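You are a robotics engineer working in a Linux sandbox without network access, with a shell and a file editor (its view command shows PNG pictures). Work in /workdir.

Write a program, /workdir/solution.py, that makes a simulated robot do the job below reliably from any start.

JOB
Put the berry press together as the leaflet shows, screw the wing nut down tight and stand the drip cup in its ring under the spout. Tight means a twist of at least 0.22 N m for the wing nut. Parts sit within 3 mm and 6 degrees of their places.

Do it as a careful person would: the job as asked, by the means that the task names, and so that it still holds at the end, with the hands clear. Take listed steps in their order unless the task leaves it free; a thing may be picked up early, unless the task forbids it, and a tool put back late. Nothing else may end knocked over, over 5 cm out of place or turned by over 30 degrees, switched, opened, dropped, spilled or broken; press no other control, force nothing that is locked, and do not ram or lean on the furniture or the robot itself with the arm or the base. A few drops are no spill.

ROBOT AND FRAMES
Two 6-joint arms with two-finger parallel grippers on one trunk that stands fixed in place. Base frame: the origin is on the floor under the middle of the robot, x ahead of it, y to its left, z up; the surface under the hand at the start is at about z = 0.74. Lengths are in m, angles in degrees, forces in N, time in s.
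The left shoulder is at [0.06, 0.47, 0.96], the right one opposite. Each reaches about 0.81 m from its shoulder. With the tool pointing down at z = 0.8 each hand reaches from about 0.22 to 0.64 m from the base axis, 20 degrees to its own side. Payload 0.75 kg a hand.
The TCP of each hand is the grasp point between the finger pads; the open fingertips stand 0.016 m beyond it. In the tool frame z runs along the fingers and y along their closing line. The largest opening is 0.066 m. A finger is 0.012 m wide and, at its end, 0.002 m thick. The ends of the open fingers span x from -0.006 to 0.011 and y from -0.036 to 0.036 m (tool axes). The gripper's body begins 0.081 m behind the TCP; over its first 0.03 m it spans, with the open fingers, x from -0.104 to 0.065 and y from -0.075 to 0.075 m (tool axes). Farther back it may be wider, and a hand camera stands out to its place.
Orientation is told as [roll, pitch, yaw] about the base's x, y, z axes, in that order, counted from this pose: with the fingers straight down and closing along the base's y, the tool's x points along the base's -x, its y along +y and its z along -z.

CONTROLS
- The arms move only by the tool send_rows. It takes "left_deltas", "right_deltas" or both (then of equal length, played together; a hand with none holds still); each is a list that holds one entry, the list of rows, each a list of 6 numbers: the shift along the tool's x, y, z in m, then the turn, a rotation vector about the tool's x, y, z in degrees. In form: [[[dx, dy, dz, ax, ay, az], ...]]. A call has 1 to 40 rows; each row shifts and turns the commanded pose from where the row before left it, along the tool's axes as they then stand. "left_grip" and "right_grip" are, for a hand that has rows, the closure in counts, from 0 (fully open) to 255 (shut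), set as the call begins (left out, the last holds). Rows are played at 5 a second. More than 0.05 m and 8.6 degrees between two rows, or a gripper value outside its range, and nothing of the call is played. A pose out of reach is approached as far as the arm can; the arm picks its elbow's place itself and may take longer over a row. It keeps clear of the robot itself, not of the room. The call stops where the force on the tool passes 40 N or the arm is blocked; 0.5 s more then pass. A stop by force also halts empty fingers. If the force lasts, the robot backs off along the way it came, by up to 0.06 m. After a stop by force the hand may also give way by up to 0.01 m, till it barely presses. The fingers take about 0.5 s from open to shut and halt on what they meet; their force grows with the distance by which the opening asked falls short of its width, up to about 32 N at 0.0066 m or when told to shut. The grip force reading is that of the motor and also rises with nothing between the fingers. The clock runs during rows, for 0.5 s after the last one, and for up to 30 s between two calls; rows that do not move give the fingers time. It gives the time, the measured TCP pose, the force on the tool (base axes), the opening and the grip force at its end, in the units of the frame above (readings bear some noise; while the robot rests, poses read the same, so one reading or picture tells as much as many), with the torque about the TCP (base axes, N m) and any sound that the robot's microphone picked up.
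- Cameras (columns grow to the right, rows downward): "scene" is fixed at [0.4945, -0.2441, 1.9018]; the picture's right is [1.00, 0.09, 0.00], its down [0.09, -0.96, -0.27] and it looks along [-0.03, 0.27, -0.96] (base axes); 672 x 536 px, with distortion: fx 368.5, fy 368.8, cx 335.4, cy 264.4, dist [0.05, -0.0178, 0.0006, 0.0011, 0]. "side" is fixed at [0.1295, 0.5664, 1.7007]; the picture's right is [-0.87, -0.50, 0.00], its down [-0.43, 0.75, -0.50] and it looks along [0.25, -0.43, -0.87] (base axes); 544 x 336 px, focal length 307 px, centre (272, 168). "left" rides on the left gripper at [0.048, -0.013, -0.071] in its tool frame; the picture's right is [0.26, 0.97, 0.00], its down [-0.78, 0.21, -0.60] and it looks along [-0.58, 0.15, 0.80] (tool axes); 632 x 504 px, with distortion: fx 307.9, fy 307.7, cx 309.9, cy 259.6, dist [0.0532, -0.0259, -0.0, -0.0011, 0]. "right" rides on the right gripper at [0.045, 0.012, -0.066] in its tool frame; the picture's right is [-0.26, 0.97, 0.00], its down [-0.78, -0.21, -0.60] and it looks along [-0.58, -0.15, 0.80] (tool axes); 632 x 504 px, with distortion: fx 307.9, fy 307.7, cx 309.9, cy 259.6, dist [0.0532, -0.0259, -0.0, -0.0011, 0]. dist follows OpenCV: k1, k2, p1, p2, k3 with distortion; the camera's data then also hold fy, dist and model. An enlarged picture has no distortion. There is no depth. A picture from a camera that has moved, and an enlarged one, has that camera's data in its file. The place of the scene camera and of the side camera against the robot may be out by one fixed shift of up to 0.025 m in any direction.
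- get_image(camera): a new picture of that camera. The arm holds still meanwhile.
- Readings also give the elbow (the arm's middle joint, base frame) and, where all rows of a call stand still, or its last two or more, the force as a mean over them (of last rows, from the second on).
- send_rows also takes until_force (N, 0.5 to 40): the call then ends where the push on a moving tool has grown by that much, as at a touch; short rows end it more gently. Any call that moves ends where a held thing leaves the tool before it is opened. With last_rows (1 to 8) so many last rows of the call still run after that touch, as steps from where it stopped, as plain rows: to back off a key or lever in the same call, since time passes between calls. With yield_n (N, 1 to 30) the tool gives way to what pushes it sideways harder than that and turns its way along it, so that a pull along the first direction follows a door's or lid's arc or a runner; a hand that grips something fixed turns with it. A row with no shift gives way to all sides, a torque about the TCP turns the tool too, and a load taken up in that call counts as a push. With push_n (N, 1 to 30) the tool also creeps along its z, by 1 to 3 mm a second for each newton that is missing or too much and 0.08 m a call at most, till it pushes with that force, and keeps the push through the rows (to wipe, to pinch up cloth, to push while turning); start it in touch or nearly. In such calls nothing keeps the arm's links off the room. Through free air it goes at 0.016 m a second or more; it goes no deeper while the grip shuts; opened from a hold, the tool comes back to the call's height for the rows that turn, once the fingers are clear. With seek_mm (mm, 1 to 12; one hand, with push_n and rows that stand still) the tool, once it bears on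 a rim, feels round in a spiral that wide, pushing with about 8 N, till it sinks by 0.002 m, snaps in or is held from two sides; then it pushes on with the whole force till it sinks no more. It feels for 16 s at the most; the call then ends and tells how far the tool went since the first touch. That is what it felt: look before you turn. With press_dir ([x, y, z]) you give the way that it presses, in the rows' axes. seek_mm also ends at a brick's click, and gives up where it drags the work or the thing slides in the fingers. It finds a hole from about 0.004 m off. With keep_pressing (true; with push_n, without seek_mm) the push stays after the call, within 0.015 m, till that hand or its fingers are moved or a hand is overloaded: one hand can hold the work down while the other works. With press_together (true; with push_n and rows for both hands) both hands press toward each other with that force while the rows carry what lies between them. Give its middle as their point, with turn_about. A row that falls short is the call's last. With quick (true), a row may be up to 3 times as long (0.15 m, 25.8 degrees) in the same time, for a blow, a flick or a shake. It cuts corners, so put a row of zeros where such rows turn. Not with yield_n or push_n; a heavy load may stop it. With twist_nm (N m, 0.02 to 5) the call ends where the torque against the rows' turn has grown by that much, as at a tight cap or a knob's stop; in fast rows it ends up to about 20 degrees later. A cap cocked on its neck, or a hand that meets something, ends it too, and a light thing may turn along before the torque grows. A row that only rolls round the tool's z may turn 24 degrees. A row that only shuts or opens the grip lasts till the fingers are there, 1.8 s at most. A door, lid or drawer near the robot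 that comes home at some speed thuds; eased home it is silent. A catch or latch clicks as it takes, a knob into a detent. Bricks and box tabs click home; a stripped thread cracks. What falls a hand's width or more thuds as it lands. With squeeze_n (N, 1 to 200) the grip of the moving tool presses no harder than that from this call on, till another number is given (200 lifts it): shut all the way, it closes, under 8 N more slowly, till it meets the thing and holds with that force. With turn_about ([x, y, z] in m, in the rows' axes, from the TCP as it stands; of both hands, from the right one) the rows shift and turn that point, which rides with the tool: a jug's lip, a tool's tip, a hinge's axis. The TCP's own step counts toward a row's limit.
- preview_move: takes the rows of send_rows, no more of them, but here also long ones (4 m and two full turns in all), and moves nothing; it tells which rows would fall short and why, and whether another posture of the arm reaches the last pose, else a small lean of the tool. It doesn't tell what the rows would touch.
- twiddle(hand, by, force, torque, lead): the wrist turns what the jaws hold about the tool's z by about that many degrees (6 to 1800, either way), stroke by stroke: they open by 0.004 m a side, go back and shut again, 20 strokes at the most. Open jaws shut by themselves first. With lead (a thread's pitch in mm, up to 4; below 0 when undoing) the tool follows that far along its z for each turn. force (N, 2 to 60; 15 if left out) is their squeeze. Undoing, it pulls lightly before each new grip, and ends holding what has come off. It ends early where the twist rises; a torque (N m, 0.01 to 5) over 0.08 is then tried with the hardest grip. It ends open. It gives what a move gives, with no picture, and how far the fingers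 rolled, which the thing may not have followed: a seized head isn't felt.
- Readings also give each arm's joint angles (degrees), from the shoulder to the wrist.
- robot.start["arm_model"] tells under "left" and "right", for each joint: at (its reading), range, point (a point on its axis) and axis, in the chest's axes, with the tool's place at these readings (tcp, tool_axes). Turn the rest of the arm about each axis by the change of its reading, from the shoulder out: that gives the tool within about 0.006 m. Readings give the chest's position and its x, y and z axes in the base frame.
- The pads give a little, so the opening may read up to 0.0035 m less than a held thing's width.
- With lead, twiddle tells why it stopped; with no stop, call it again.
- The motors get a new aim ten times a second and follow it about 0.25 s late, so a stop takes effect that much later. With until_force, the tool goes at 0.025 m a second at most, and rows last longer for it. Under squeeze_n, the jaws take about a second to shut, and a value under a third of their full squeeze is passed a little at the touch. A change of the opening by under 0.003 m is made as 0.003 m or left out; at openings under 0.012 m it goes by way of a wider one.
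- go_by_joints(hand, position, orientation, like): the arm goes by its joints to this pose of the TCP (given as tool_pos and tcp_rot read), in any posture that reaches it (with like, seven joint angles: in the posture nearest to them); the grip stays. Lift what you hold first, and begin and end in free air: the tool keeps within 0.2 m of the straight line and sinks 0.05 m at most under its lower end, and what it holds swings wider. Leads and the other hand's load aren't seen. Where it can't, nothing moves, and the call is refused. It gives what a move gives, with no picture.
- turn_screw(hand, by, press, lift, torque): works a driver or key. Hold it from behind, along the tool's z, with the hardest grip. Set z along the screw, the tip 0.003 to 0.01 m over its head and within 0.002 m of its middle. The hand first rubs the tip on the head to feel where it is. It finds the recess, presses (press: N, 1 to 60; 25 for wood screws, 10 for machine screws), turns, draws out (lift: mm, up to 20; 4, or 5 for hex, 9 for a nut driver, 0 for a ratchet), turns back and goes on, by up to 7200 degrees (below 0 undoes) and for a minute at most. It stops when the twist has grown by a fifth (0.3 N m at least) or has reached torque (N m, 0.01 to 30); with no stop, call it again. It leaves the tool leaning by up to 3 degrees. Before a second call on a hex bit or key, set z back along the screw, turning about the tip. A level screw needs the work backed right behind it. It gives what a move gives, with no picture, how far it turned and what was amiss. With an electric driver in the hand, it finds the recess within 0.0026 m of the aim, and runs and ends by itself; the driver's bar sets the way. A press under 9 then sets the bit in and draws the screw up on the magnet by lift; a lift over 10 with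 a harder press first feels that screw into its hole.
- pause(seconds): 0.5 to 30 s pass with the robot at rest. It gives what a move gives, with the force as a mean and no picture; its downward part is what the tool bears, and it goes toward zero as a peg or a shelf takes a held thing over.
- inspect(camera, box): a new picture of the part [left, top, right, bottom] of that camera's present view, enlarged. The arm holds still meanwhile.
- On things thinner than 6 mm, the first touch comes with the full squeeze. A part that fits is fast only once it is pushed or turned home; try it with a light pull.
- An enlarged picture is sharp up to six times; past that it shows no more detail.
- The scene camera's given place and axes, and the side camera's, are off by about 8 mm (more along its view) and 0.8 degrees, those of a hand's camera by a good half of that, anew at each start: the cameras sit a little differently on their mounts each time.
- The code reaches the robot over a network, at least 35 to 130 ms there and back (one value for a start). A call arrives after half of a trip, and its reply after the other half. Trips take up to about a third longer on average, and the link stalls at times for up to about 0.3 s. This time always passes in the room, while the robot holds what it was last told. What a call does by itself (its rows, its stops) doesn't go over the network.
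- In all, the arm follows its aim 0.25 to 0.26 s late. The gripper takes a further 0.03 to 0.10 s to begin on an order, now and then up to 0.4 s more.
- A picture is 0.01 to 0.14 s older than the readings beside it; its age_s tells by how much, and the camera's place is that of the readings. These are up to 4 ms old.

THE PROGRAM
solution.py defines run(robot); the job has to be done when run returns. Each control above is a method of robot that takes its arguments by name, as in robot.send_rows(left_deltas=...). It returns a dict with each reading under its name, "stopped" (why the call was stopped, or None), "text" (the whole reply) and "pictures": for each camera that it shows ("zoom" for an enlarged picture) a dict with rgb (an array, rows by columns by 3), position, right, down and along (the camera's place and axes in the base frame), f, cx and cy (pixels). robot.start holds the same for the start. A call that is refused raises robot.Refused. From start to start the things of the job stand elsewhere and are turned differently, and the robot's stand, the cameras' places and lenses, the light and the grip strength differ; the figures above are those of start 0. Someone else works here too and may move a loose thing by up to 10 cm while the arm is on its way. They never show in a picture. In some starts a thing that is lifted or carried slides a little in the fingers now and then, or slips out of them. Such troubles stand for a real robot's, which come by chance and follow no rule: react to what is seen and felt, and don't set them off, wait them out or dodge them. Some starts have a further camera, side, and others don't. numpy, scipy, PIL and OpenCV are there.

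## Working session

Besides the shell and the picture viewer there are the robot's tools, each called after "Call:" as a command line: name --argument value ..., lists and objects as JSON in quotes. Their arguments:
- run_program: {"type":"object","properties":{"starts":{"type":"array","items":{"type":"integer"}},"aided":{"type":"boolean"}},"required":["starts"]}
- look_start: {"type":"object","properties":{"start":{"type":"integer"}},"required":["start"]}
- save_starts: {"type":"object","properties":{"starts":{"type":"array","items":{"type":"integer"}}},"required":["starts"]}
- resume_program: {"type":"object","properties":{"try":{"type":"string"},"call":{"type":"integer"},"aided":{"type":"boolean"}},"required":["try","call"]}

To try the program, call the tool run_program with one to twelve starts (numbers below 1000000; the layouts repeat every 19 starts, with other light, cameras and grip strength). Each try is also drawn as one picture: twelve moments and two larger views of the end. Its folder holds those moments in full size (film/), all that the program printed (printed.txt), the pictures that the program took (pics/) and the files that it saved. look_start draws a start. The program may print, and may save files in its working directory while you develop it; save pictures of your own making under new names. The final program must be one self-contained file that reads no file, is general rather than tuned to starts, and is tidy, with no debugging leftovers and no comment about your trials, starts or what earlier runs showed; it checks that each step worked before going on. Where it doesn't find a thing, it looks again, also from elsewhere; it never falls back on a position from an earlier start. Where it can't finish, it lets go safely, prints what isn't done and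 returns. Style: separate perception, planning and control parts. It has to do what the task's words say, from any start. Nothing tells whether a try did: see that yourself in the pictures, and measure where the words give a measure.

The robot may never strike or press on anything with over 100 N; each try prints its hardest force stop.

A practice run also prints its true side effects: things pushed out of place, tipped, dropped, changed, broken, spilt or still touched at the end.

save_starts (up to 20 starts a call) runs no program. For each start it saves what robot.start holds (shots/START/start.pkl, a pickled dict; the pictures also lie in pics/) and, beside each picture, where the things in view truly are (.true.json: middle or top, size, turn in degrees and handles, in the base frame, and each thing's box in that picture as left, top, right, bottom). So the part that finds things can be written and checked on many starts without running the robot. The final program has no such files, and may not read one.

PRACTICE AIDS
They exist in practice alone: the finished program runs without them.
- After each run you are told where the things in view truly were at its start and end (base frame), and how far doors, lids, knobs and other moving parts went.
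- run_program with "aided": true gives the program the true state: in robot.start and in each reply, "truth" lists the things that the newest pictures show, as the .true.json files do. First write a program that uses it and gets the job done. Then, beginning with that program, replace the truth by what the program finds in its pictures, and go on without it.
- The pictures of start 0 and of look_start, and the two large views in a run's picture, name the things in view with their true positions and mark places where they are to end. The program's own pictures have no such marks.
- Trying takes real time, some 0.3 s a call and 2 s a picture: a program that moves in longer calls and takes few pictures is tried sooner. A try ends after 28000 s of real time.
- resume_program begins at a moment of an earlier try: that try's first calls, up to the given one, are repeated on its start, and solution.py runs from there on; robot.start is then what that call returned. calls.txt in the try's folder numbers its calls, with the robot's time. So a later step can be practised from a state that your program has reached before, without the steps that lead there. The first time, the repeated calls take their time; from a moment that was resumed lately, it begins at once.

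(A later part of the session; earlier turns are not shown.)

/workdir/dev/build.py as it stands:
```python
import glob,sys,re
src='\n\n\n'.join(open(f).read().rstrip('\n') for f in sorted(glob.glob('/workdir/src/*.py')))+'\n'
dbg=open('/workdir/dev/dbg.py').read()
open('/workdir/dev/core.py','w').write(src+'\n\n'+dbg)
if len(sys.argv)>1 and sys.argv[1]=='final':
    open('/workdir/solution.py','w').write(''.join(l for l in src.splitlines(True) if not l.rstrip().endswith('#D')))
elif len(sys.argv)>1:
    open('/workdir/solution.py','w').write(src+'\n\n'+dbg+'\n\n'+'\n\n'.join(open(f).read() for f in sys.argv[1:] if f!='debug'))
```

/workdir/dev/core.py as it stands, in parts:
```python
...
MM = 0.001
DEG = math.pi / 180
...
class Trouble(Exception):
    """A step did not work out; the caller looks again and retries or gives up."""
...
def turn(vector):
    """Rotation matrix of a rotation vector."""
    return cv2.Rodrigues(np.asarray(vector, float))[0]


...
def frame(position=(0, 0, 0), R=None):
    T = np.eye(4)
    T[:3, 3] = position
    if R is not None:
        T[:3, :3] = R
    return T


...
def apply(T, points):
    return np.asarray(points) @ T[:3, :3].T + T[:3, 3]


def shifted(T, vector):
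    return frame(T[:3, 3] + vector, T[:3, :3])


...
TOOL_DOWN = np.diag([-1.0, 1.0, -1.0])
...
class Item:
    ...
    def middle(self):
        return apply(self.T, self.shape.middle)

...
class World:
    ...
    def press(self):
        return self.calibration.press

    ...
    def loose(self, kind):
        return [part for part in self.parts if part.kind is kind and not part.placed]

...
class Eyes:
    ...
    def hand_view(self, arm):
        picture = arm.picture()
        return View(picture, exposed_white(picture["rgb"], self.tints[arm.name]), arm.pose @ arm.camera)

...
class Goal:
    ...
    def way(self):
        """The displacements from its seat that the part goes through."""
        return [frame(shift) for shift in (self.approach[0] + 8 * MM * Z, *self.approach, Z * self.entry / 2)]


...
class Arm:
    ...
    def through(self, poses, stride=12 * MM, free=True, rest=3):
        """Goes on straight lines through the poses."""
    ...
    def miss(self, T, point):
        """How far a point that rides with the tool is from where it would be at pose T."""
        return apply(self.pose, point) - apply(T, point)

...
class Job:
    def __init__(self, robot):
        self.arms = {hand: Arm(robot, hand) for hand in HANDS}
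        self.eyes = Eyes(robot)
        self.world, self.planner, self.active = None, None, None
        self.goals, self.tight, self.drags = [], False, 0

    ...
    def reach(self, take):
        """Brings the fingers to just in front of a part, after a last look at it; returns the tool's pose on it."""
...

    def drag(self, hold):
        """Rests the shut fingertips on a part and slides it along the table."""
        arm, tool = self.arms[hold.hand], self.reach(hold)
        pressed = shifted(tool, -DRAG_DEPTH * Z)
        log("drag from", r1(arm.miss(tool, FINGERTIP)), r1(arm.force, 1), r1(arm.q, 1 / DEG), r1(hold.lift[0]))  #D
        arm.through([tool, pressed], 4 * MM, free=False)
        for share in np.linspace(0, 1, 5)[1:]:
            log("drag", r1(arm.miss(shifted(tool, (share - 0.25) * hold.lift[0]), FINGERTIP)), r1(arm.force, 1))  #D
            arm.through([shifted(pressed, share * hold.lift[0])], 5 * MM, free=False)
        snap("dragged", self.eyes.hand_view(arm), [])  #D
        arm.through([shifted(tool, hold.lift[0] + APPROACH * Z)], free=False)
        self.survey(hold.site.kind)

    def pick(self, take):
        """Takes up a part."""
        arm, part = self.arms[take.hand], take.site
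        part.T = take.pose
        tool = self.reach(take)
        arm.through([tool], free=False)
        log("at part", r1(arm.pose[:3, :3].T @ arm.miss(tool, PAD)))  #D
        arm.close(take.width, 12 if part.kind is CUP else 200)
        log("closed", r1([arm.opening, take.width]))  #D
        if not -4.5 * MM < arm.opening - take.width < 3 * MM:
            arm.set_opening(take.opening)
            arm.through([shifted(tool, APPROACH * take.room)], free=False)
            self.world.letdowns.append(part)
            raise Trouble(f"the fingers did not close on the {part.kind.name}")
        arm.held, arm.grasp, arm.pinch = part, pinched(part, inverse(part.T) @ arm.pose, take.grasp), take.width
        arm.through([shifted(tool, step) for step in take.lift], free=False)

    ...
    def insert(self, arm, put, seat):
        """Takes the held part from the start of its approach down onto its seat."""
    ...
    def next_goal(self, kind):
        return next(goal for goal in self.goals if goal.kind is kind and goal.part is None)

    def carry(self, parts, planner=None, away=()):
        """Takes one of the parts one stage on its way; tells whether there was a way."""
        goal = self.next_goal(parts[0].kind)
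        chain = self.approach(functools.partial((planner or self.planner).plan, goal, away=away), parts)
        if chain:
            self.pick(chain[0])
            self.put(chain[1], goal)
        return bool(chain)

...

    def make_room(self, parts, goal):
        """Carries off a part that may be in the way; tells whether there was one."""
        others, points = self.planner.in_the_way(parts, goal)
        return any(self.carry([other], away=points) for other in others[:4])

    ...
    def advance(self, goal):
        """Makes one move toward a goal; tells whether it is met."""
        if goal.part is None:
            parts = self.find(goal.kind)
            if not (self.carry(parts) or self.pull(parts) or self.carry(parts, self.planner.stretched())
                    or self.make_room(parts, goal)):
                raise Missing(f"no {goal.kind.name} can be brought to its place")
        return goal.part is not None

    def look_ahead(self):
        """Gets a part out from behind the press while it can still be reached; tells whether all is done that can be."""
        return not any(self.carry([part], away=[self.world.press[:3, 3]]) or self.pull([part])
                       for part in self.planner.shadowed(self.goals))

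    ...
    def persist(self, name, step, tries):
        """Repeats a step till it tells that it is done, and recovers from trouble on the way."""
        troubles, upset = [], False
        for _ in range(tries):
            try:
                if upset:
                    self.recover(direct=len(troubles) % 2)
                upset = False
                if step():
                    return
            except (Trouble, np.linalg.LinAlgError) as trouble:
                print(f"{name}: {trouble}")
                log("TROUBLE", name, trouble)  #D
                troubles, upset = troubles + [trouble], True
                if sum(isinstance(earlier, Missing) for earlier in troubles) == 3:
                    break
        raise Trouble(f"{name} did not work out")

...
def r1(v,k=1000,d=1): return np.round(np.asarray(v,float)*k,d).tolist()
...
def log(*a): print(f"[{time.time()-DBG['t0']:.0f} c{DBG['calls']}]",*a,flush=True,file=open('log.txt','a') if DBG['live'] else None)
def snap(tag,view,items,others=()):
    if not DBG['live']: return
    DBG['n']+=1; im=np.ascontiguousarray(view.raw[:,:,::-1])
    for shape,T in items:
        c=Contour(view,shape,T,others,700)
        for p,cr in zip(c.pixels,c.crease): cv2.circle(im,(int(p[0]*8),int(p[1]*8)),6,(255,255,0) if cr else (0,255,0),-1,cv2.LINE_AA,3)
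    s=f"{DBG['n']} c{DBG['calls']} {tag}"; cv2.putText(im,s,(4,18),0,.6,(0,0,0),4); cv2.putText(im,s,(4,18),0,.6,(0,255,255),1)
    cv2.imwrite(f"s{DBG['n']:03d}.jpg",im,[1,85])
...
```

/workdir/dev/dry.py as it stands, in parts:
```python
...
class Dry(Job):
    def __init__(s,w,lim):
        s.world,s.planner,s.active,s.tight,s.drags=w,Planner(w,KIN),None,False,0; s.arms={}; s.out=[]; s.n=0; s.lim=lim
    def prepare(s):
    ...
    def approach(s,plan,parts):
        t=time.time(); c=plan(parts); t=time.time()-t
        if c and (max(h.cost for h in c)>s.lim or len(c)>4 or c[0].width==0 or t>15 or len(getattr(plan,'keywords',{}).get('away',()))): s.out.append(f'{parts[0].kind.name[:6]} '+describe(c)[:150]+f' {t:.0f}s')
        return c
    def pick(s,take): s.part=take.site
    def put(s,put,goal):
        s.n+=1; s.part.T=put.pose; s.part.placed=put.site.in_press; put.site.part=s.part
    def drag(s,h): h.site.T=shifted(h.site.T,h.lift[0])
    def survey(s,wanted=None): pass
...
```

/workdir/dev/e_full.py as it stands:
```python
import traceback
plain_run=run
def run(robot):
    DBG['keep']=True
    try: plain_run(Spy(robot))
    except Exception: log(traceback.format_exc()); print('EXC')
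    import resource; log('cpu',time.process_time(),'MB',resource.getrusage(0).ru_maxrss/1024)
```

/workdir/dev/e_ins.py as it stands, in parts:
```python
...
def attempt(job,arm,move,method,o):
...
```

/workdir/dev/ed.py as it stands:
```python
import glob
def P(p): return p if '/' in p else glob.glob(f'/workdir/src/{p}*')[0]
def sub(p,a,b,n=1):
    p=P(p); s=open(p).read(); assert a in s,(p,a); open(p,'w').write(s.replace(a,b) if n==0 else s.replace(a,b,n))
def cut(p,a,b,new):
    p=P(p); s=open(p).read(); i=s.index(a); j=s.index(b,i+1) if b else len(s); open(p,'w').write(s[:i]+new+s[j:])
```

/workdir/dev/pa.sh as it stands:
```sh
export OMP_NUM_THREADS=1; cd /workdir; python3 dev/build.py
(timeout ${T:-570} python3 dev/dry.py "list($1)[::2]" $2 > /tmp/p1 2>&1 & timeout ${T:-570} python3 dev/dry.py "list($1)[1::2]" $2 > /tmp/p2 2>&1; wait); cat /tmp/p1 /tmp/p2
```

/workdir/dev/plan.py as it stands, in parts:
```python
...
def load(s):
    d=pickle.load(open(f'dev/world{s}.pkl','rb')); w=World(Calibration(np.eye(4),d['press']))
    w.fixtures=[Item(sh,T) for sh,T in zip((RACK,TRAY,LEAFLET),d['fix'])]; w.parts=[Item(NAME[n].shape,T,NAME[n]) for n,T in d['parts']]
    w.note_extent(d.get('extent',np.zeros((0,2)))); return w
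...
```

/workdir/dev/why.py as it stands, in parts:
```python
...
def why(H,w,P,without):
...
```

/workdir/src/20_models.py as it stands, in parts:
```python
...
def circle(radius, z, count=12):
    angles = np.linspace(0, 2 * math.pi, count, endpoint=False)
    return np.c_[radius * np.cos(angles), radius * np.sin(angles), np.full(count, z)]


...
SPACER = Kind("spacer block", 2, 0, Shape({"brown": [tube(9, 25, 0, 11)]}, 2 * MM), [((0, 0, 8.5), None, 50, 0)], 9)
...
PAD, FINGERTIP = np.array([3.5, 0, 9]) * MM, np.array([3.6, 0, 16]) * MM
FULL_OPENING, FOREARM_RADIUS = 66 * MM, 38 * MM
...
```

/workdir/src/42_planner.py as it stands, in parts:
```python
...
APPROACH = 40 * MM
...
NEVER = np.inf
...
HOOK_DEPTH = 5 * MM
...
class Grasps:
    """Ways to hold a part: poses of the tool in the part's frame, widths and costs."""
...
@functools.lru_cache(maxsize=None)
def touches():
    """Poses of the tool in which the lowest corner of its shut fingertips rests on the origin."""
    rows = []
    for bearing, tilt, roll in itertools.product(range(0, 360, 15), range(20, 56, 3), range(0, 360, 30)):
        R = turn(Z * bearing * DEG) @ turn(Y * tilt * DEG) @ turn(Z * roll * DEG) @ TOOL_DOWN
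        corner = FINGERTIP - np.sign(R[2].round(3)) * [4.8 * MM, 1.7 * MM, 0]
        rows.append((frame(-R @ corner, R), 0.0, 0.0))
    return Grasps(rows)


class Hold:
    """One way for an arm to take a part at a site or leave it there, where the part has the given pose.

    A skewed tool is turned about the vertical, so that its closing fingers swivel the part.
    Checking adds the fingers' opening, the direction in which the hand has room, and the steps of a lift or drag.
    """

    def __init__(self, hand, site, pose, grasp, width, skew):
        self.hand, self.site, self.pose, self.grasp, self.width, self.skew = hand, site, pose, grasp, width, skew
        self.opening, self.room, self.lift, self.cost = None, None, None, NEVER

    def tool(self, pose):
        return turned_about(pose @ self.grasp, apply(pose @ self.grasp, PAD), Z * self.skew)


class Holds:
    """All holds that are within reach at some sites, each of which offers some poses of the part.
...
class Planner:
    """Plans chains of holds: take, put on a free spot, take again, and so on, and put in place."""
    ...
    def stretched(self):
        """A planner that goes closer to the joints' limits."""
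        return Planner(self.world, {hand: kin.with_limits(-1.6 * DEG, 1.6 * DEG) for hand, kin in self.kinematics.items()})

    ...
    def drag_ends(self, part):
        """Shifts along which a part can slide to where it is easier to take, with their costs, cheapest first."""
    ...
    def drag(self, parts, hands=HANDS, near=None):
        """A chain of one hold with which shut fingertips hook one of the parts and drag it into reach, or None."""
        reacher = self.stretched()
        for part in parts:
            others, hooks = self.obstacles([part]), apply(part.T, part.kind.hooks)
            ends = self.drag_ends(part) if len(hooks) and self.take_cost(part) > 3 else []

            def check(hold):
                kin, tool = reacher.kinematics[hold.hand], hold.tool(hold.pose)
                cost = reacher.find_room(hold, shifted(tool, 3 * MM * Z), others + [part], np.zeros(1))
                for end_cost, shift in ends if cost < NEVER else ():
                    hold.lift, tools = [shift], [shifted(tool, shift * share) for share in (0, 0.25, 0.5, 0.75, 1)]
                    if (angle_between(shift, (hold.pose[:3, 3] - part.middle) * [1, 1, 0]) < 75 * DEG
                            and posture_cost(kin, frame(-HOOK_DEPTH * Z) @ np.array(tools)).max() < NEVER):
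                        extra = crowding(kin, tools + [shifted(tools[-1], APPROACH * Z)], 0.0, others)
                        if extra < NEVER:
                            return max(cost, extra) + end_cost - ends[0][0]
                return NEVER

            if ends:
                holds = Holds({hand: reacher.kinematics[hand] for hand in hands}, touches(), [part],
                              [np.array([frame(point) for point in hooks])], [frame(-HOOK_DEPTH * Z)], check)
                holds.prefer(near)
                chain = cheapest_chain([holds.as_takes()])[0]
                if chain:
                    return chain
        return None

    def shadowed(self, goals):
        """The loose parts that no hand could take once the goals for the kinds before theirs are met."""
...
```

```bash
cd /workdir; export OMP_NUM_THREADS=1; cat > /tmp/e.py <<'E'
import sys; sys.path.insert(0,'dev')
from ed import *
sub('60','self.goals, self.tight, self.drags = [], False, 0','self.goals, self.tight, self.troubles = [], False, []')
cut('60','    def drag(self, hold):','    def pick(self, take):','''    def drag(self, hold):
        """Hooks the shut fingertips into a part and slides it along the table."""
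        arm, part, shift = self.arms[hold.hand], hold.site, hold.lift[0]
        tool = self.reach(hold)
        hooked = shifted(tool, -HOOK_DEPTH * Z)
        log("drag from", r1(arm.miss(tool, FINGERTIP)), r1(arm.force, 1), r1(arm.q, 1 / DEG), r1(hold.lift[0]))  #D
        arm.through([tool, hooked], 4 * MM, free=False)
        log("hooked", r1(arm.miss(tool, FINGERTIP)), r1(arm.force, 1))  #D
        snap("hooked", self.eyes.hand_view(arm), [])  #D
        arm.through([shifted(hooked, shift)], 5 * MM, free=False)
        log("dragged", r1(arm.miss(shifted(tool, shift), FINGERTIP)), r1(arm.force, 1))  #D
        snap("dragged", self.eyes.hand_view(arm), [])  #D
        arm.through([shifted(tool, shift + APPROACH * Z)], free=False)
        self.survey(part.kind)
        if any(np.linalg.norm(other.middle - part.middle) < 10 * MM for other in self.world.loose(part.kind)):
            raise Trouble(f"the {part.kind.name} has not followed the fingertips")

''')
cut('60','    def carry(self, parts, planner=None','    def make_room','''    def carry(self, parts, planner, away=()):
        """Takes one of the parts one stage on its way; tells whether there was a way."""
        goal = self.next_goal(parts[0].kind)
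        chain = self.approach(functools.partial(planner.plan, goal, away=away), parts)
        if chain:
            self.pick(chain[0])
            self.put(chain[1], goal)
        return bool(chain)

    def pull(self, parts):
        """Drags one of the parts into reach; tells whether there was a way."""
        chain = self.approach(self.planner.drag, parts)
        if chain:
            self.drag(chain[0])
        return bool(chain)

    def fetch(self, parts, away=()):
        """Moves one of the parts on; tells whether there was a way. For a far one the arm stretches, or drags it."""
        means = [lambda: self.carry(parts, self.planner.stretched(), away), lambda: self.pull(parts)]
        if len(self.troubles) % 2:
            means.reverse()
        return self.carry(parts, self.planner, away) or any(attempt() for attempt in means)

''')
sub('60','self.carry([other], away=points)','self.carry([other], self.planner, points)')
sub('60','''            if not (self.carry(parts) or self.pull(parts) or self.carry(parts, self.planner.stretched())
                    or self.make_room(parts, goal)):''','''            if not (self.fetch(parts) or self.make_room(parts, goal)):''')
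sub('60','''        return not any(self.carry([part], away=[self.world.press[:3, 3]]) or self.pull([part])
                       for part in self.planner.shadowed(self.goals))''','''        return not any(self.fetch([part], [self.world.press[:3, 3]]) for part in self.planner.shadowed(self.goals))''')
sub('60','troubles, upset = [], False\n','self.troubles, upset = [], False\n')
sub('60','direct=len(troubles) % 2','direct=len(self.troubles) % 2')
sub('60','troubles, upset = troubles + [trouble], True','self.troubles, upset = self.troubles + [trouble], True')
sub('60','for earlier in troubles)','for earlier in self.troubles)')
sub('dev/dry.py','s.tight,s.drags=w,Planner(w,KIN),None,False,0','s.tight,s.troubles=w,Planner(w,KIN),None,False,[]')
E
python3 /tmp/e.py; bash dev/pa.sh "[4,14,16,18]" 5
```

```text
4 ok 13s moves 16 
   spacer DRAG at[61,3]:l 3.0 r4 t-41 by[31.0, 74.0] 8s
16 ok 8s moves 19 
   spacer at[64,6]:l 1.6 w50z10 t-45 o66 > spot[37,7]:l 1.1 w50z10 t-45 o65 > spot[37,7]:l 0.0 w50z9 t0 o65 > lower:l 0.0 w50z9 t0 o65 1s
upper spacer block: no spacer block can be brought to its place
upper spacer block: no spacer block can be brought to its place
upper spacer block: no spacer block can be brought to its place
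14 FAIL upper spacer block did not work out [('spacer', [62.0, 1.0])] 31s moves 12
18 ok 3s moves 17 
   wing n at[76,-33]:r 1.9 w32z15 t-45 o54 > spot[51,-24]:r 1.3 w32z15 t-45 o47 > spot[51,-24]:r 0.3 w32z15 t30 o47 > wing :r 0.3 w32z15 t30 o47 0s
```

```bash
cd /workdir; export OMP_NUM_THREADS=1; cat > /tmp/t1.py <<'E'
import sys; sys.path.insert(0,'dev')
from why import *
w=load(14); P=Planner(w,KIN); R=P.stretched()
q=[q for q in w.loose(SPACER) if q.middle[0]>.6][0]
print([(round(c,1),r1(s)) for c,s in P.drag_ends(q)][:6])
for r in (4,6,8):
  hooks=apply(q.T,circle(r*MM,11*MM))
  H=Holds(R.kinematics,touches(),[q],[np.array([frame(p) for p in hooks])],[frame(-HOOK_DEPTH*Z)],lambda h:NEVER)
  print(r,len(H.cost)); 
  H.grasps.widths[:]=-9*MM
  why(H,w,P,[q])
E
python3 /tmp/t1.py
```

```text
[(np.float64(1.3), [-15.3, -37.0, 0.0]), (np.float64(1.4), [-28.3, -28.3, 0.0]), (np.float64(1.4), [-30.6, -73.9, 0.0]), (np.float64(1.5), [-0.0, -80.0, 0.0]), (np.float64(2.1), [-0.0, -40.0, 0.0]), (np.float64(2.4), [-37.0, -15.3, 0.0])]
4 982
   {('left', 'press'): (917, (np.float64(1.0), 'press ball [22, 12, -122]', 44)), ('left', 'stave'): (41, (np.float64(-2.7), 'stave ball [-98, 12, -122]', 44)), ('left', 'way'): (1, (np.float64(2.5), 'stave ball [-98, 12, -122]', 41)), ('right', 'press'): (19, (np.float64(-8.4), 'press ball [-98, 12, -122]', 50)), ('right', 'fix'): (4, (np.float64(-3.9), 'fix ball [-98, -12, -122]', 50))}
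6 1035
   {('left', 'press'): (935, (np.float64(0.3), 'press ball [22, -12, -122]', 44)), ('left', 'stave'): (43, (np.float64(-8.3), 'stave ball [-98, 12, -122]', 47)), ('left', 'way'): (4, (np.float64(2.4), 'press ball [22, 12, -122]', 44)), ('right', 'fix'): (6, (np.float64(-3.9), 'fix ball [-98, -12, -122]', 50)), ('right', 'press'): (38, (np.float64(1.4), 'press ball [-98, -12, -122]', 50)), ('right', 'way'): (9, (np.float64(4.1), 'press ball [53, 12, -82]', 50))}
8 1129
   {('left', 'press'): (989, (np.float64(0.3), 'press ball [-11, -66, -88]', 44)), ('left', 'stave'): (46, (np.float64(-8.3), 'stave ball [-98, 12, -122]', 47)), ('left', 'way'): (3, (np.float64(2.6), 'stave ball [-98, 12, -122]', 41)), ('right', 'press'): (59, (np.float64(0.3), 'press ball [-11, -66, -88]', 47)), ('right', 'fix'): (9, (np.float64(-3.9), 'fix ball [-98, -12, -122]', 50)), ('right', 'way'): (23, (np.float64(6.6), 'press ball [11, -51, -88]', 50))}
```

```bash
cd /workdir; export OMP_NUM_THREADS=1; grep -n "def describe" -A14 dev/dbg.py; cat > /tmp/e.py <<'E'
import sys; sys.path.insert(0,'dev')
from ed import *
cut('42','def touches():','class Hold:','''def touches():
    """Poses of the tool in which the lowest corner of its shut fingertips, or of an open one, is at the origin."""
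    rows = []
    for bearing, tilt, roll in itertools.product(range(0, 360, 12), range(22, 56, 4), range(0, 360, 30)):
        R = turn(Z * bearing * DEG) @ turn(Y * tilt * DEG) @ turn(Z * roll * DEG) @ TOOL_DOWN
        corner = FINGERTIP - np.sign(R[2].round(3)) * [4.8 * MM, 1.7 * MM, 0]
        rows += [(frame(-R @ (corner + side * FULL_OPENING / 2 * Y), R), abs(side) * FULL_OPENING, 0.0)
                 for side in (-1, 0, 1) if side * R[2, 1] < 0.01]
    return Grasps(rows)


''')
sub('42','with which shut fingertips hook one of the parts and drag it into reach','with which a fingertip hooks one of the parts and drags it into reach')
sub('42','APPROACH * Z)], 0.0, others)','APPROACH * Z)], hold.width, others)')
sub('60','Hooks the shut fingertips into','Hooks a fingertip into')
E
python3 /tmp/e.py; sed -i 's/if c and (max(h.cost for h in c)>s.lim or len(c)>4 or c\[0\].width==0/if c and (max(h.cost for h in c)>s.lim or len(c)>4 or len(c)==1/' dev/dry.py; bash dev/pa.sh "[4,14]" 5
```

```text
26:def describe(chain):
27-    f=lambda T:f"{math.copysign(angle_between(T[:3,2],-Z),T[2,0])/DEG:.0f}"
28-    def one(h):
29-        s=h.site; n=('at'+str(r1(s.middle[:2],100,0)).replace('.0','').replace(' ','') if isinstance(s,Item) else s.name.replace('stave ','S')[:5] if s.name else ('lie' if s.seat[2,2]<.5 else 'spot')+str(r1(s.seat[:2,3],100,0)).replace('.0','').replace(' ',''))
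30-        if h.width==0: return f"DRAG {n}:{h.hand[0]} {h.cost:.1f} r{np.linalg.norm((h.pose[:3,3]-s.middle)[:2])*1000:.0f} t{f(h.tool(h.pose))} by{r1(h.lift[0][:2],1000,0)}"
31-        return f"{n}:{h.hand[0]} {h.cost:.1f} w{h.width*1000:.0f}z{apply(h.grasp,PAD)[2]*1000:.0f} t{f(h.tool(h.pose))}"+(f" sk{h.skew/DEG:.0f}" if h.skew else '')+f" o{h.opening*1000:.0f}"+(' up' if h.room@h.tool(h.pose)[:3,2]>-.999 else '')
32-    return ' > '.join(one(h) for h in chain)
33-def true_of(kind,point):
34-    c=[t for t in DBG['truth'] or [] if NAME[t['name']] is kind]
35-    return min(c,key=lambda t:np.linalg.norm(point-t['centre'])) if c else None
36-def check_truth(job,part,tag,T=None):
37-    T=part.T if T is None else T; m=apply(T,part.shape.middle); t=true_of(part.kind,m)
38-    if t: log('  TRUE',tag,'est-true',r1(m-t['centre']),'tilt',round(angle_between(T[:3,2],Z)/DEG,1),t['tilt'],'dyaw',round(wrap(heading(T)/DEG-t['yaw'],180),1) if part.kind.fold else '')
39-class Pk(pickle.Pickler):
40-    def persistent_id(s,o):
4 ok 13s moves 16 
   spacer at[61,3]:l 2.7 w66z9 t-38 o66 up 7s
14 ok 12s moves 16 
   spacer at[62,1]:r 2.4 w66z8 t-50 o66 9s
```

```bash
cd /workdir; export OMP_NUM_THREADS=1; sed -i 's/if h.width==0: return f"DRAG {n}:{h.hand\[0\]} /if h.lift is not None and len(h.lift)==1: return f"DRAG o{h.opening*1000:.0f} {n}:{h.hand[0]} /' dev/dbg.py; python3 dev/build.py dev/e_full.py; python3 -c "import solution"
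```

```text
(no output)
```

Call:
run_program --starts '[33,23,37,35]'

```text
start 33: the program ran to its end; ended at 1916 s after 967 calls; force stops 0; side effects: none; picture: runs/029_start33/film.png
truly, at the start (base frame, m): sieve disc middle [0.367, -0.231, 0.759], turned 93.0 degrees; basket stave middle [0.464, 0.347, 0.787], turned 53.0 degrees; basket stave middle [0.344, 0.323, 0.787], turned -5.0 degrees; basket stave middle [0.391, 0.616, 0.779], turned -78.0 degrees; basket stave middle [0.64, 0.157, 0.779], turned -115.0 degrees; basket stave middle [0.302, 0.578, 0.779], turned -87.0 degrees; basket stave middle [0.588, 0.253, 0.779], turned 133.0 degrees; basket stave middle [0.288, 0.226, 0.779], turned 61.0 degrees; basket stave middle [0.634, 0.261, 0.779], turned -178.0 degrees; steel hoop middle [0.521, 0.501, 0.76], turned 114.0 degrees; press plate middle [0.348, -0.402, 0.77], turned -120.0 degrees; spacer block middle [0.619, 0.016, 0.745], turned -88.0 degrees; spacer block middle [0.502, -0.393, 0.745], turned -81.0 degrees; thrust washer middle [0.458, -0.31, 0.76], turned -90.0 degrees; drip cup middle [0.363, -0.131, 0.765], turned -27.0 degrees; wing nut middle [0.573, -0.188, 0.76], turned 0.0 degrees
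truly, at the end (base frame, m): sieve disc middle [0.439, 0.12, 0.825], turned -27.0 degrees; basket stave middle [0.477, 0.081, 0.853], turned -45.0 degrees; basket stave middle [0.492, 0.12, 0.853], turned -180.0 degrees; basket stave middle [0.438, 0.175, 0.853], turned -90.0 degrees; basket stave middle [0.477, 0.159, 0.853], turned -135.0 degrees; basket stave middle [0.399, 0.081, 0.853], turned 44.0 degrees; basket stave middle [0.399, 0.159, 0.853], turned -45.0 degrees; basket stave middle [0.438, 0.065, 0.853], turned 90.0 degrees; basket stave middle [0.383, 0.12, 0.853], turned 0.0 degrees; steel hoop middle [0.439, 0.119, 0.881], turned 91.0 degrees; press plate middle [0.438, 0.12, 0.866], turned 83.0 degrees; spacer block middle [0.438, 0.12, 0.912], turned -75.0 degrees; spacer block middle [0.438, 0.12, 0.901], turned -157.0 degrees; thrust washer middle [0.438, 0.12, 0.922], turned 152.0 degrees; drip cup middle [0.437, -0.014, 0.775], turned -89.0 degrees; wing nut middle [0.438, 0.12, 0.938], turned 38.0 degrees
looking ahead: the spacer block is not where it was
thrust washer: the thrust washer does not go all the way down
thrust washer: the thrust washer does not go all the way down
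tightening: the wing nut is not to be seen on the spindle
The press is together, the nut is tight, the cup is in its ring.
Built in, but not seen to sit: hoop

start 23: the program ran to its end; ended at 1704 s after 911 calls; force stops 0; side effects: none; picture: runs/029_start23/film.png
truly, at the start (base frame, m): sieve disc middle [0.356, -0.172, 0.759], turned -127.0 degrees; basket stave middle [0.29, 0.382, 0.787], turned 175.0 degrees; basket stave middle [0.325, 0.592, 0.779], turned -31.0 degrees; basket stave middle [0.674, 0.348, 0.779], turned -180.0 degrees; basket stave middle [0.362, 0.37, 0.787], turned -58.0 degrees; basket stave middle [0.357, 0.537, 0.787], turned -11.0 degrees; basket stave middle [0.433, 0.257, 0.779], turned -123.0 degrees; basket stave middle [0.511, 0.607, 0.747], turned 107.0 degrees; basket stave middle [0.603, 0.113, 0.779], turned -123.0 degrees; steel hoop middle [0.528, 0.412, 0.765], turned -90.0 degrees; press plate middle [0.322, -0.363, 0.778], turned 79.0 degrees; spacer block middle [0.612, 0.03, 0.745], turned -157.0 degrees; spacer block middle [0.616, -0.238, 0.752], turned 30.0 degrees; thrust washer middle [0.448, -0.353, 0.76], turned -94.0 degrees; drip cup middle [0.599, -0.065, 0.757], turned -110.0 degrees; wing nut middle [0.61, -0.356, 0.757], turned 52.0 degrees
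truly, at the end (base frame, m): sieve disc middle [0.437, 0.12, 0.825], turned 159.0 degrees; basket stave middle [0.438, 0.175, 0.853], turned -90.0 degrees; basket stave middle [0.477, 0.081, 0.853], turned 135.0 degrees; basket stave middle [0.383, 0.12, 0.853], turned 180.0 degrees; basket stave middle [0.477, 0.159, 0.853], turned 45.0 degrees; basket stave middle [0.399, 0.081, 0.853], turned 45.0 degrees; basket stave middle [0.399, 0.159, 0.853], turned 135.0 degrees; basket stave middle [0.438, 0.065, 0.853], turned 90.0 degrees; basket stave middle [0.493, 0.12, 0.853], turned -179.0 degrees; steel hoop middle [0.438, 0.119, 0.881], turned 88.0 degrees; press plate middle [0.438, 0.12, 0.866], turned -88.0 degrees; spacer block middle [0.438, 0.12, 0.912], turned -121.0 degrees; spacer block middle [0.438, 0.12, 0.901], turned 91.0 degrees; thrust washer middle [0.438, 0.12, 0.922], turned -151.0 degrees; drip cup middle [0.438, -0.014, 0.775], turned -49.0 degrees; wing nut middle [0.438, 0.12, 0.938], turned -1.0 degrees
upper spacer block: the spacer block and its place cannot be made out
tightening: the wing nut is not to be seen on the spindle
The press is together, the nut is tight, the cup is in its ring.

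start 37: the program ran to its end; ended at 1380 s after 762 calls; force stops 0; side effects: none; picture: runs/029_start37/film.png
truly, at the start (base frame, m): sieve disc middle [0.337, -0.263, 0.759], turned -6.0 degrees; basket stave middle [0.296, 0.047, 0.779], turned -147.0 degrees; basket stave middle [0.293, 0.274, 0.787], turned 2.0 degrees; basket stave middle [0.345, 0.285, 0.787], turned 68.0 degrees; basket stave middle [0.291, 0.439, 0.787], turned 171.0 degrees; basket stave middle [0.359, 0.496, 0.779], turned 143.0 degrees; basket stave middle [0.42, 0.221, 0.787], turned 72.0 degrees; basket stave middle [0.29, 0.508, 0.779], turned 88.0 degrees; basket stave middle [0.301, 0.154, 0.779], turned -46.0 degrees; steel hoop middle [0.593, 0.341, 0.759], turned 48.0 degrees; press plate middle [0.334, -0.372, 0.778], turned -89.0 degrees; spacer block middle [0.342, -0.498, 0.745], turned -143.0 degrees; spacer block middle [0.443, -0.317, 0.753], turned -89.0 degrees; thrust washer middle [0.445, -0.395, 0.76], turned -89.0 degrees; drip cup middle [0.468, -0.555, 0.757], turned 167.0 degrees; wing nut middle [0.758, -0.33, 0.752], turned -126.0 degrees
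truly, at the end (base frame, m): sieve disc middle [0.438, 0.019, 0.825], turned 157.0 degrees; basket stave middle [0.438, -0.035, 0.853], turned 89.0 degrees; basket stave middle [0.438, 0.075, 0.853], turned -90.0 degrees; basket stave middle [0.399, 0.059, 0.853], turned 135.0 degrees; basket stave middle [0.383, 0.02, 0.853], turned 180.0 degrees; basket stave middle [0.477, 0.059, 0.853], turned -135.0 degrees; basket stave middle [0.399, -0.019, 0.853], turned -135.0 degrees; basket stave middle [0.493, 0.02, 0.853], turned 180.0 degrees; basket stave middle [0.477, -0.019, 0.853], turned -45.0 degrees; steel hoop middle [0.438, 0.019, 0.881], turned -90.0 degrees; press plate middle [0.438, 0.019, 0.866], turned 133.0 degrees; spacer block middle [0.298, -0.565, 0.745], turned -141.0 degrees; spacer block middle [0.438, 0.02, 0.901], turned 122.0 degrees; thrust washer middle [0.445, -0.395, 0.76], turned -89.0 degrees; drip cup middle [0.468, -0.555, 0.757], turned 167.0 degrees; wing nut middle [0.557, -0.51, 0.752], turned 113.0 degrees
upper spacer block: the spacer block is not where it was
upper spacer block: no spacer block is to be found
upper spacer block: no spacer block is to be found
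upper spacer block: no spacer block is to be found
Giving up: upper spacer block did not work out
Not done: upper spacer block, thrust washer, wing nut, drip cup, tightening the wing nut

start 35: the program ran to its end; ended at 1448 s after 792 calls; force stops 0; side effects: none; picture: runs/029_start35/film.png
truly, at the start (base frame, m): sieve disc middle [0.327, -0.034, 0.759], turned 164.0 degrees; basket stave middle [0.5, 0.693, 0.779], turned -98.0 degrees; basket stave middle [0.275, 0.287, 0.779], turned -43.0 degrees; basket stave middle [0.293, 0.585, 0.787], turned -18.0 degrees; basket stave middle [0.495, 0.405, 0.787], turned 67.0 degrees; basket stave middle [0.357, 0.621, 0.787], turned -142.0 degrees; basket stave middle [0.43, 0.411, 0.787], turned -124.0 degrees; basket stave middle [0.559, 0.418, 0.787], turned 131.0 degrees; basket stave middle [0.647, 0.344, 0.779], turned -137.0 degrees; steel hoop middle [0.535, 0.539, 0.764], turned 164.0 degrees; press plate middle [0.343, -0.199, 0.778], turned -180.0 degrees; spacer block middle [0.633, 0.054, 0.745], turned -43.0 degrees; spacer block middle [0.528, -0.337, 0.745], turned -163.0 degrees; thrust washer middle [0.458, -0.21, 0.76], turned -90.0 degrees; drip cup middle [0.453, -0.007, 0.765], turned 18.0 degrees; wing nut middle [0.63, 0.236, 0.752], turned 166.0 degrees
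truly, at the end (base frame, m): sieve disc middle [0.438, 0.22, 0.825], turned 14.0 degrees; basket stave middle [0.438, 0.165, 0.853], turned 90.0 degrees; basket stave middle [0.399, 0.181, 0.853], turned 45.0 degrees; basket stave middle [0.477, 0.258, 0.853], turned -135.0 degrees; basket stave middle [0.493, 0.22, 0.853], turned 0.0 degrees; basket stave middle [0.438, 0.275, 0.853], turned 91.0 degrees; basket stave middle [0.477, 0.181, 0.853], turned -45.0 degrees; basket stave middle [0.399, 0.259, 0.853], turned 135.0 degrees; basket stave middle [0.383, 0.22, 0.853], turned 0.0 degrees; steel hoop middle [0.439, 0.221, 0.881], turned 90.0 degrees; press plate middle [0.438, 0.221, 0.866], turned 105.0 degrees; spacer block middle [0.438, 0.22, 0.901], turned 167.0 degrees; spacer block middle [0.439, 0.22, 0.912], turned 31.0 degrees; thrust washer middle [0.438, 0.22, 0.922], turned -59.0 degrees; drip cup middle [0.439, 0.086, 0.775], turned 94.0 degrees; wing nut middle [0.438, 0.22, 0.938], turned 131.0 degrees
The press is together, the nut is tight, the cup is in its ring.
```

```bash
cd /workdir; cat dev/lg.sh; for s in 33 23 37 35; do echo "== $s"; grep -n -E "TROUBLE|DOUBT|STOP|DRAG|hooked|dragged|cpu|EXC|anew|Traceback" runs/029_start$s/log.txt | cut -c1-190; done
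```

```text
# lg.sh run from to : log lines between calls
awk -v a=${2:-0} -v b=${3:-99999} '{c=$2; gsub(/[c\]]/,"",c); if ($1 !~ /^\[[0-9]/) c=last; last=c; if (c+0>=a && c+0<=b) print}' /workdir/runs/$1*/log.txt | grep -vE "${4:-creep}" | sed -e 's/^\[[0-9]* /[/' -e 's/ None$//' | cut -c1-${W:-190}
== 33
23:[96 c33] ===== DRAG o0 at[61,1]:r 1.5 r4 t46 by[-0.0, -40.0]
25:[111 c39] chain DRAG o66 at[61,1]:r 1.9 r4 t50 by[-28.0, -28.0]
28:[113 c42] TROUBLE looking ahead the spacer block is not where it was
351:[658 c449] DOUBT hoop
423:[817 c543] ===== DRAG o66 at[59,6]:l 2.6 r4 t-26 by[31.0, 74.0]
427:[838 c548] chain DRAG o66 at[59,6]:l 2.7 r4 t-30 by[31.0, 74.0]
431:[844 c554] hooked [0.6, -2.4, -2.8] [-11.7, 7.8, 4.0]
433:[848 c556] dragged [-2.2, -1.5, -6.4] [12.1, -6.5, -4.4]
503:[963 c650] TROUBLE thrust washer the thrust washer does not go all the way down
524:[1001 c675] TROUBLE thrust washer the thrust washer does not go all the way down
528:[1011 c680] anew thrus:r 1.0 w36z14 t54 o51
533:[1017 c684] anew thrus:r 1.2 w36z13 t60 o51
671:[1307 c858] TROUBLE tightening the wing nut is not to be seen on the spindle
751:[1464 c967] cpu 200.989217147 MB 332.48046875
== 23
363:[612 c457] anew hoop:l 0.0 w12z6 t6 o27
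452:[751 c554] ===== DRAG o66 at[61,3]:l 2.7 r4 t-38 by[31.0, 74.0]
456:[769 c560] chain DRAG o66 at[61,3]:l 2.0 r4 t-38 by[31.0, 74.0]
460:[776 c566] hooked [2.1, -0.8, 0.0] [-4.0, 2.0, 3.3]
462:[779 c568] dragged [-4.9, -6.6, -5.6] [12.5, -8.1, -4.7]
484:[830 c611] TROUBLE upper spacer block the spacer block and its place cannot be made out
596:[1063 c743] TROUBLE tightening the wing nut is not to be seen on the spindle
708:[1298 c911] cpu 126.406654274 MB 338.1328125
== 37
432:[741 c550] TROUBLE upper spacer block the spacer block is not where it was
443:[822 c620] TROUBLE upper spacer block no spacer block is to be found
456:[897 c690] TROUBLE upper spacer block no spacer block is to be found
469:[967 c760] TROUBLE upper spacer block no spacer block is to be found
470:[970 c762] cpu 129.648834482 MB 336.24609375
== 35
625:[1060 c792] cpu 98.523614081 MB 322.58203125
```

View /workdir/runs/029_start37/film.png

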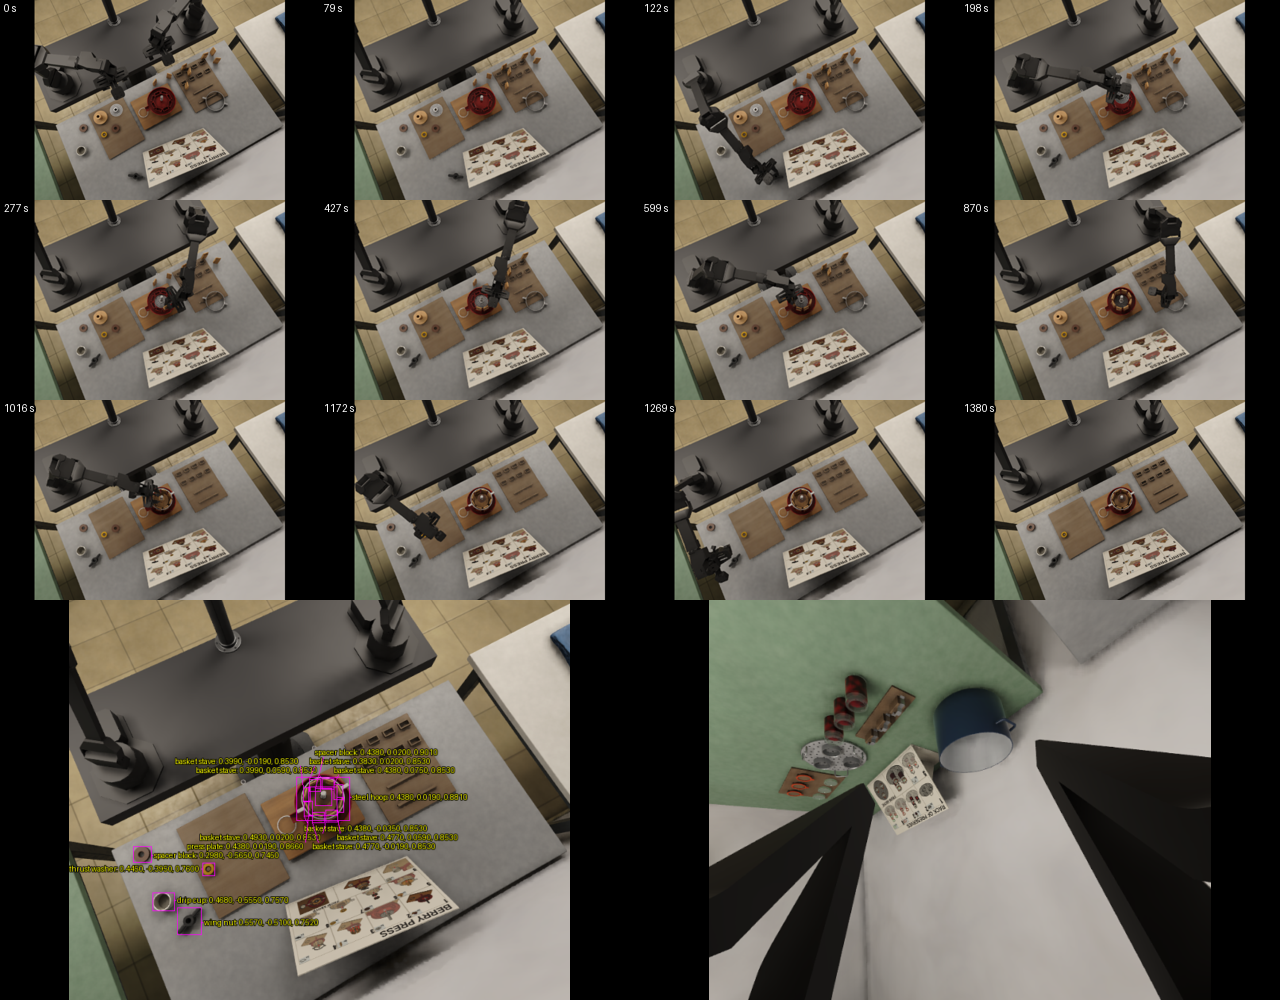

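```bash
cd /workdir; cat src/37_detect.py; bash dev/lg.sh 029_start37 545 700; cat dev/remos.py; ls runs/029_start37/s*.jpg | tail -32 | head -14
```

```text
ON_TABLE = spread((5 * MM, 5 * MM, 1 * MM), (0.1 * DEG, 0.1 * DEG, 2 * DEG))


def press_guesses(view):
    """Rough poses of the press, from the largest red patches in a view."""
    mask = cv2.morphologyEx(np.uint8(view.colour_map("red") > 0.5), cv2.MORPH_OPEN, np.ones((5, 5)))
    _, _, stats, middles = cv2.connectedComponentsWithStats(mask)
    for k in np.argsort(-stats[1:, 4])[:2] + 1:
        place = view.at_height(middles[k], TABLE_Z + DISH_FLOOR)[0] - DISH_FLOOR * Z
        poses = [upright(place, yaw * DEG) for yaw in range(0, 360, 6)]
        for _, T in slide_search(view, PRESS, poses, 25 * MM, resolution=400)[:1]:
            yield T


def find_press(view, others=()):
    """A first calibration from the press in the overhead view, or None. Other views may show where to look."""
    for source in (view, *others):
        for T in press_guesses(source):
            calibration = Calibration(view.T, T)
            fit = refine(view, PRESS, T, calibration.doubt(None, T), reach=10 if source is view else 30)
            if fit.quality > (0.55 if source is view else 0.45):
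                calibration.learn(None, fit, T)
                return calibration
    return None


def find_fixtures(view, world):
    """Finds the two trays beside the press and the leaflet behind it. The trays level the scene camera."""
    calibration, found = world.calibration, []
    for shape, places in ((RACK, [(-0.3, 0)]), (TRAY, [(0.33, 0)]), (LEAFLET, [(-0.22, 0.27), (0, 0.27), (0.22, 0.27)])):
        view.T, hits = calibration.scene, []
        for x, y in places:
            poses = [world.press @ upright([x, y, 0], yaw * DEG) for yaw in range(-21, 22, 3)]
            hits += slide_search(view, shape, poses, 130 * MM, resolution=300)[:1]
        for _, T in sorted(hits, key=lambda pair: -pair[0])[:1]:
            fit = refine(view, shape, T, calibration.doubt(None, T, ON_TABLE), reach=14)
            if fit.quality > 0.45:
                found.append((shape, inverse(view.T) @ fit.T))
                if shape is not LEAFLET:
                    calibration.learn(None, fit, T, ON_TABLE)
    view.T = calibration.scene
    for shape, seen in found:
        T = view.T @ seen
        world.fixtures.append(Item(shape, upright([*T[:2, 3], TABLE_Z], heading(T))))


def bare_table(view, world):
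    """Points of the smooth grey surface that reaches in between the things, kept well inside its edges."""
    log = np.log(cv2.resize(view.rgb, None, fx=0.25, fy=0.25, interpolation=cv2.INTER_AREA) + 0.03)
    rough = cv2.morphologyEx(log, cv2.MORPH_GRADIENT, np.ones((3, 3))).max(2)
    plain = (np.abs(np.diff(log, axis=2)).max(2) < 0.08) & (np.abs(log[..., 1]) < 0.5) & (rough < 0.06)
    _, labels = cv2.connectedComponents(cv2.erode(np.uint8(plain), np.ones((2, 2))), connectivity=4)
    cells = np.argwhere(cv2.erode(np.uint8(plain), np.ones((7, 7))))[::5]
    points, labels = view.at_height(4.0 * cells[:, ::-1], TABLE_Z), labels[tuple(cells.T)]
    return points[np.isin(labels, labels[world.on_table(points, -20 * MM)]), :2]


def fit_resting(view, world, kind, T, others, worth):
    """Refines a rough pose of a part on the table, and rates how well it explains the picture."""
    lying = T[2, 2] < 0.9
    for again in range(2):
        start = world.rest(kind, T, view.eye)
        slope = 7 * DEG if lying else 1 * DEG + 0.3 * angle_between(start[:3, 2], Z)
        cov = spread_about(start, start[:3, 3] if lying else apply(start, kind.shape.middle),
                           spread((3 * MM, 3 * MM, 1.5 * MM), (slope, slope, 6 * DEG)))
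        fit = refine(view, kind.shape, start, cov, others)
        T = fit.T
        if fit.merit < 0.35:
            break
        if kind is HOOP and not again:
            turns = [T @ upright((0, 0, 0), yaw * DEG) for yaw in range(0, 180, 3)]
            T = slide_search(view, LUGS, turns, 0, resolution=1000)[0][1]
    contour = Contour(view, kind.shape, fit.T, others, 100)
    if len(contour) < 12:
        return Fit(T, cov)
    fit.merit *= min(1.0, 0.15 + view.sample(worth, (contour.pixels - 3 * contour.normals)[None]).mean())
    if kind is STAVE:
        beyond = (contour.pixels + 4 * contour.normals)[None]
        outside = view.sample(np.uint8(view.outline(kind.shape, fit.T)), beyond) == 0
        spill = view.sample(view.colour_map(kind.colour), beyond) * (view.sample(worth, beyond) > 0.9)
        fit.merit *= 1 - 0.6 * spill[outside].sum() / (outside.sum() + 1)
        if 0.12 < fit.T[2, 2] < 0.9 and not world.props_up(kind, fit.T):
            fit.merit *= 0.8
    inside = np.min([item.distance(apply(fit.T, kind.points)) for item in world.items()], axis=0)
    inside = (inside < -1.5 * MM) & (apply(fit.T, kind.points)[:, 2] > TABLE_Z + 10 * MM)
    fit.merit *= 1 - min(0.5, 2 * inside.mean())
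    fit.merit *= 0.8 ** sum(item.kind is kind and np.linalg.norm(item.middle - apply(fit.T, kind.shape.middle)) < 25 * MM
                            for item in world.letdowns)
    return fit


def detect(view, world, kind, lying=False, least=0.5):
    """Adds to the world the parts of a kind that it lacks and that the view shows."""
    worth = np.ones((view.height, view.width), np.float32)
    for item in world.items():
        if item.kind or item.shape in (PRESS_BULK, LEAFLET):
            worth[view.outline(item.shape, item.T)] = 0.0 if item.kind is kind else 0.45
    cell = float(np.clip(4 * MM * (view.eye[2] - TABLE_Z) / kind.height, 25 * MM, 110 * MM))
    cells = [np.array([x, y, TABLE_Z]) for x in np.arange(0.16 + cell, 0.8 + cell, 1.8 * cell)
             for y in np.arange(-0.8 + cell, 0.8 + cell, 1.8 * cell)]
    hunches = {}
    while sum(part.kind is kind for part in world.parts) < kind.count:
        others, fresh = world.sights(), cv2.integral(view.colour_map(kind.colour) * (worth > 0.9))
        for k, place in enumerate(cells):
            if k not in hunches:
                hunches[k] = [fit_resting(view, world, kind, T, others, worth)
                              for T in rough_poses(view, kind, place, cell, lying, worth, fresh)]
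        best = max(itertools.chain(*hunches.values()), key=lambda fit: fit.merit, default=None)
        if best is None or best.merit < least:
            return
        part = Item(kind.shape, best.T, kind)
        part.merit = best.merit  #D
        world.parts.append(part)
        worth[view.outline(part.shape, part.T)] = 0
        hunches = {k: fits for k, fits in hunches.items()
                   if all(np.linalg.norm(apply(fit.T, kind.shape.middle) - part.middle) > 55 * MM for fit in fits)}


def rough_poses(view, kind, place, cell, lying, worth, fresh):
    """Likely poses of a kind near a place. fresh sums up the unexplained pixels of its colour."""
    middle = place + Z * kind.height / 2
    pixel, scale = view.project(middle), view.scale(middle)
    (u0, v0), (u1, v1) = (np.clip(pixel + side * cell * scale, 0, (view.width, view.height)).astype(int)
                          for side in (-1, 1))
    if view.depth(middle) < 0.05 or fresh[v1, u1] - fresh[v0, u1] - fresh[v1, u0] + fresh[v0, u0] < 1e-4 * scale ** 2:
        return []
    found = []
    for postures in kind.postures if lying else kind.postures[:1]:
        poses = [frame(place - R @ kind.shape.middle * [1, 1, 0] + Z * (4 * MM - (kind.shape.corners @ R[2]).min()), R)
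                 for R in postures]
        found += slide_search(view, kind.shape, poses, cell, worth=worth)[:3 if kind is STAVE else 1]
    bar = max([0.25] + [0.75 * score for score, _ in found])
    return [T for score, T in found if score > bar]


def detect_all(view, world):
    """Looks for all missing parts that are plain to see."""
    for kind in (PLATE, SIEVE, CUP, SPACER, WASHER, NUT, HOOP, STAVE):
        detect(view, world, kind, least=0.66 if kind is STAVE else 0.5)
    detect(view, world, STAVE, lying=True, least=0.6)
[c547] see spacer block 0.81 1.0 [-0.6, 0.5, -0.6]mm [0.3, -0.2, 0.0]deg
[c547] chain at[34,-50]:r 0.2 w50z10 t25 o66 > upper:r 0.3 w50z10 t25 o65
[c550] see spacer block 0.0 1.0 [-0.0, 0.0, -0.0]mm [-0.1, 0.2, -0.0]deg
[c550] TROUBLE upper spacer block the spacer block is not where it was
[c569] follow 0.71 [0.1, -0.1, 0.0]mm [-0.0, 0.0, 0.1]deg
[c569] survey [] 15
[c586] follow 0.71 [0.0, -0.0, 0.0]mm [-0.0, 0.0, 0.1]deg
[c586] survey [] 15
[c587]   miss left [-9.9, -12.8, 0.0] [3.4, -0.2, 0.5, -2.3, 0.4, 1.8] [-3.3, 0.0, -0.4, 2.6, -0.5, -1.8] [-46.0, 14.0, 84.0, -6.0, 87.0, -4.0]
[c620] TROUBLE upper spacer block no spacer block is to be found
[c639] follow 0.71 [0.0, -0.1, 0.0]mm [-0.0, 0.0, 0.1]deg
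[c639] survey [] 15
[c656] follow 0.69 [0.0, -0.0, 0.0]mm [-0.0, 0.0, 0.1]deg
[c656] survey [] 15
[c657]   miss left [-12.3, -11.9, -3.2] [3.7, -0.3, 0.1, -2.6, 0.3, 1.8] [-3.5, 0.3, -0.5, 2.9, -0.1, -1.5] [-46.0, 14.0, 84.0, -6.0, 87.0, -4.0]
[c675]   miss right [-7.0, 12.1, -1.6] [-3.0, -0.7, 1.0, 2.1, 0.1, -1.0] [3.0, 0.1, -0.8, -2.6, 0.0, 1.3] [45.0, 14.0, 83.0, 7.0, 87.0, 3.0]
[c690] TROUBLE upper spacer block no spacer block is to be found
# rebuilds the overhead pictures of a run from its saved pictures
import sys,glob,json; sys.path.insert(0,'dev')
from det import *
def pic(f):
    d=json.load(open(f[:-3]+'json')); d['rgb']=cv2.imread(f)[:,:,::-1].copy()
    for k in ('position','right','down','along'): d[k]=np.array(d[k])
    return d
def mosaics(run):
    fs=sorted(glob.glob(glob.glob(f'runs/{run}*')[0]+'/pics/*.png'),key=lambda f:int(os.path.basename(f).split('_')[0]))
    for i,f in enumerate(fs):
        if f.endswith('scene.png') and not os.path.basename(f).startswith('000_'):
            t=list(itertools.takewhile(lambda g:g.endswith('zoom.png'),fs[i+1:]))
            yield f,(lambda f=f,t=t:overhead_picture(pic(f),[pic(g) for g in t]))
runs/029_start37/s074.jpg
runs/029_start37/s075.jpg
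runs/029_start37/s076.jpg
runs/029_start37/s077.jpg
runs/029_start37/s078.jpg
runs/029_start37/s079.jpg
runs/029_start37/s080.jpg
runs/029_start37/s081.jpg
runs/029_start37/s082.jpg
runs/029_start37/s083.jpg
runs/029_start37/s084.jpg
runs/029_start37/s085.jpg
runs/029_start37/s086.jpg
runs/029_start37/s087.jpg
```

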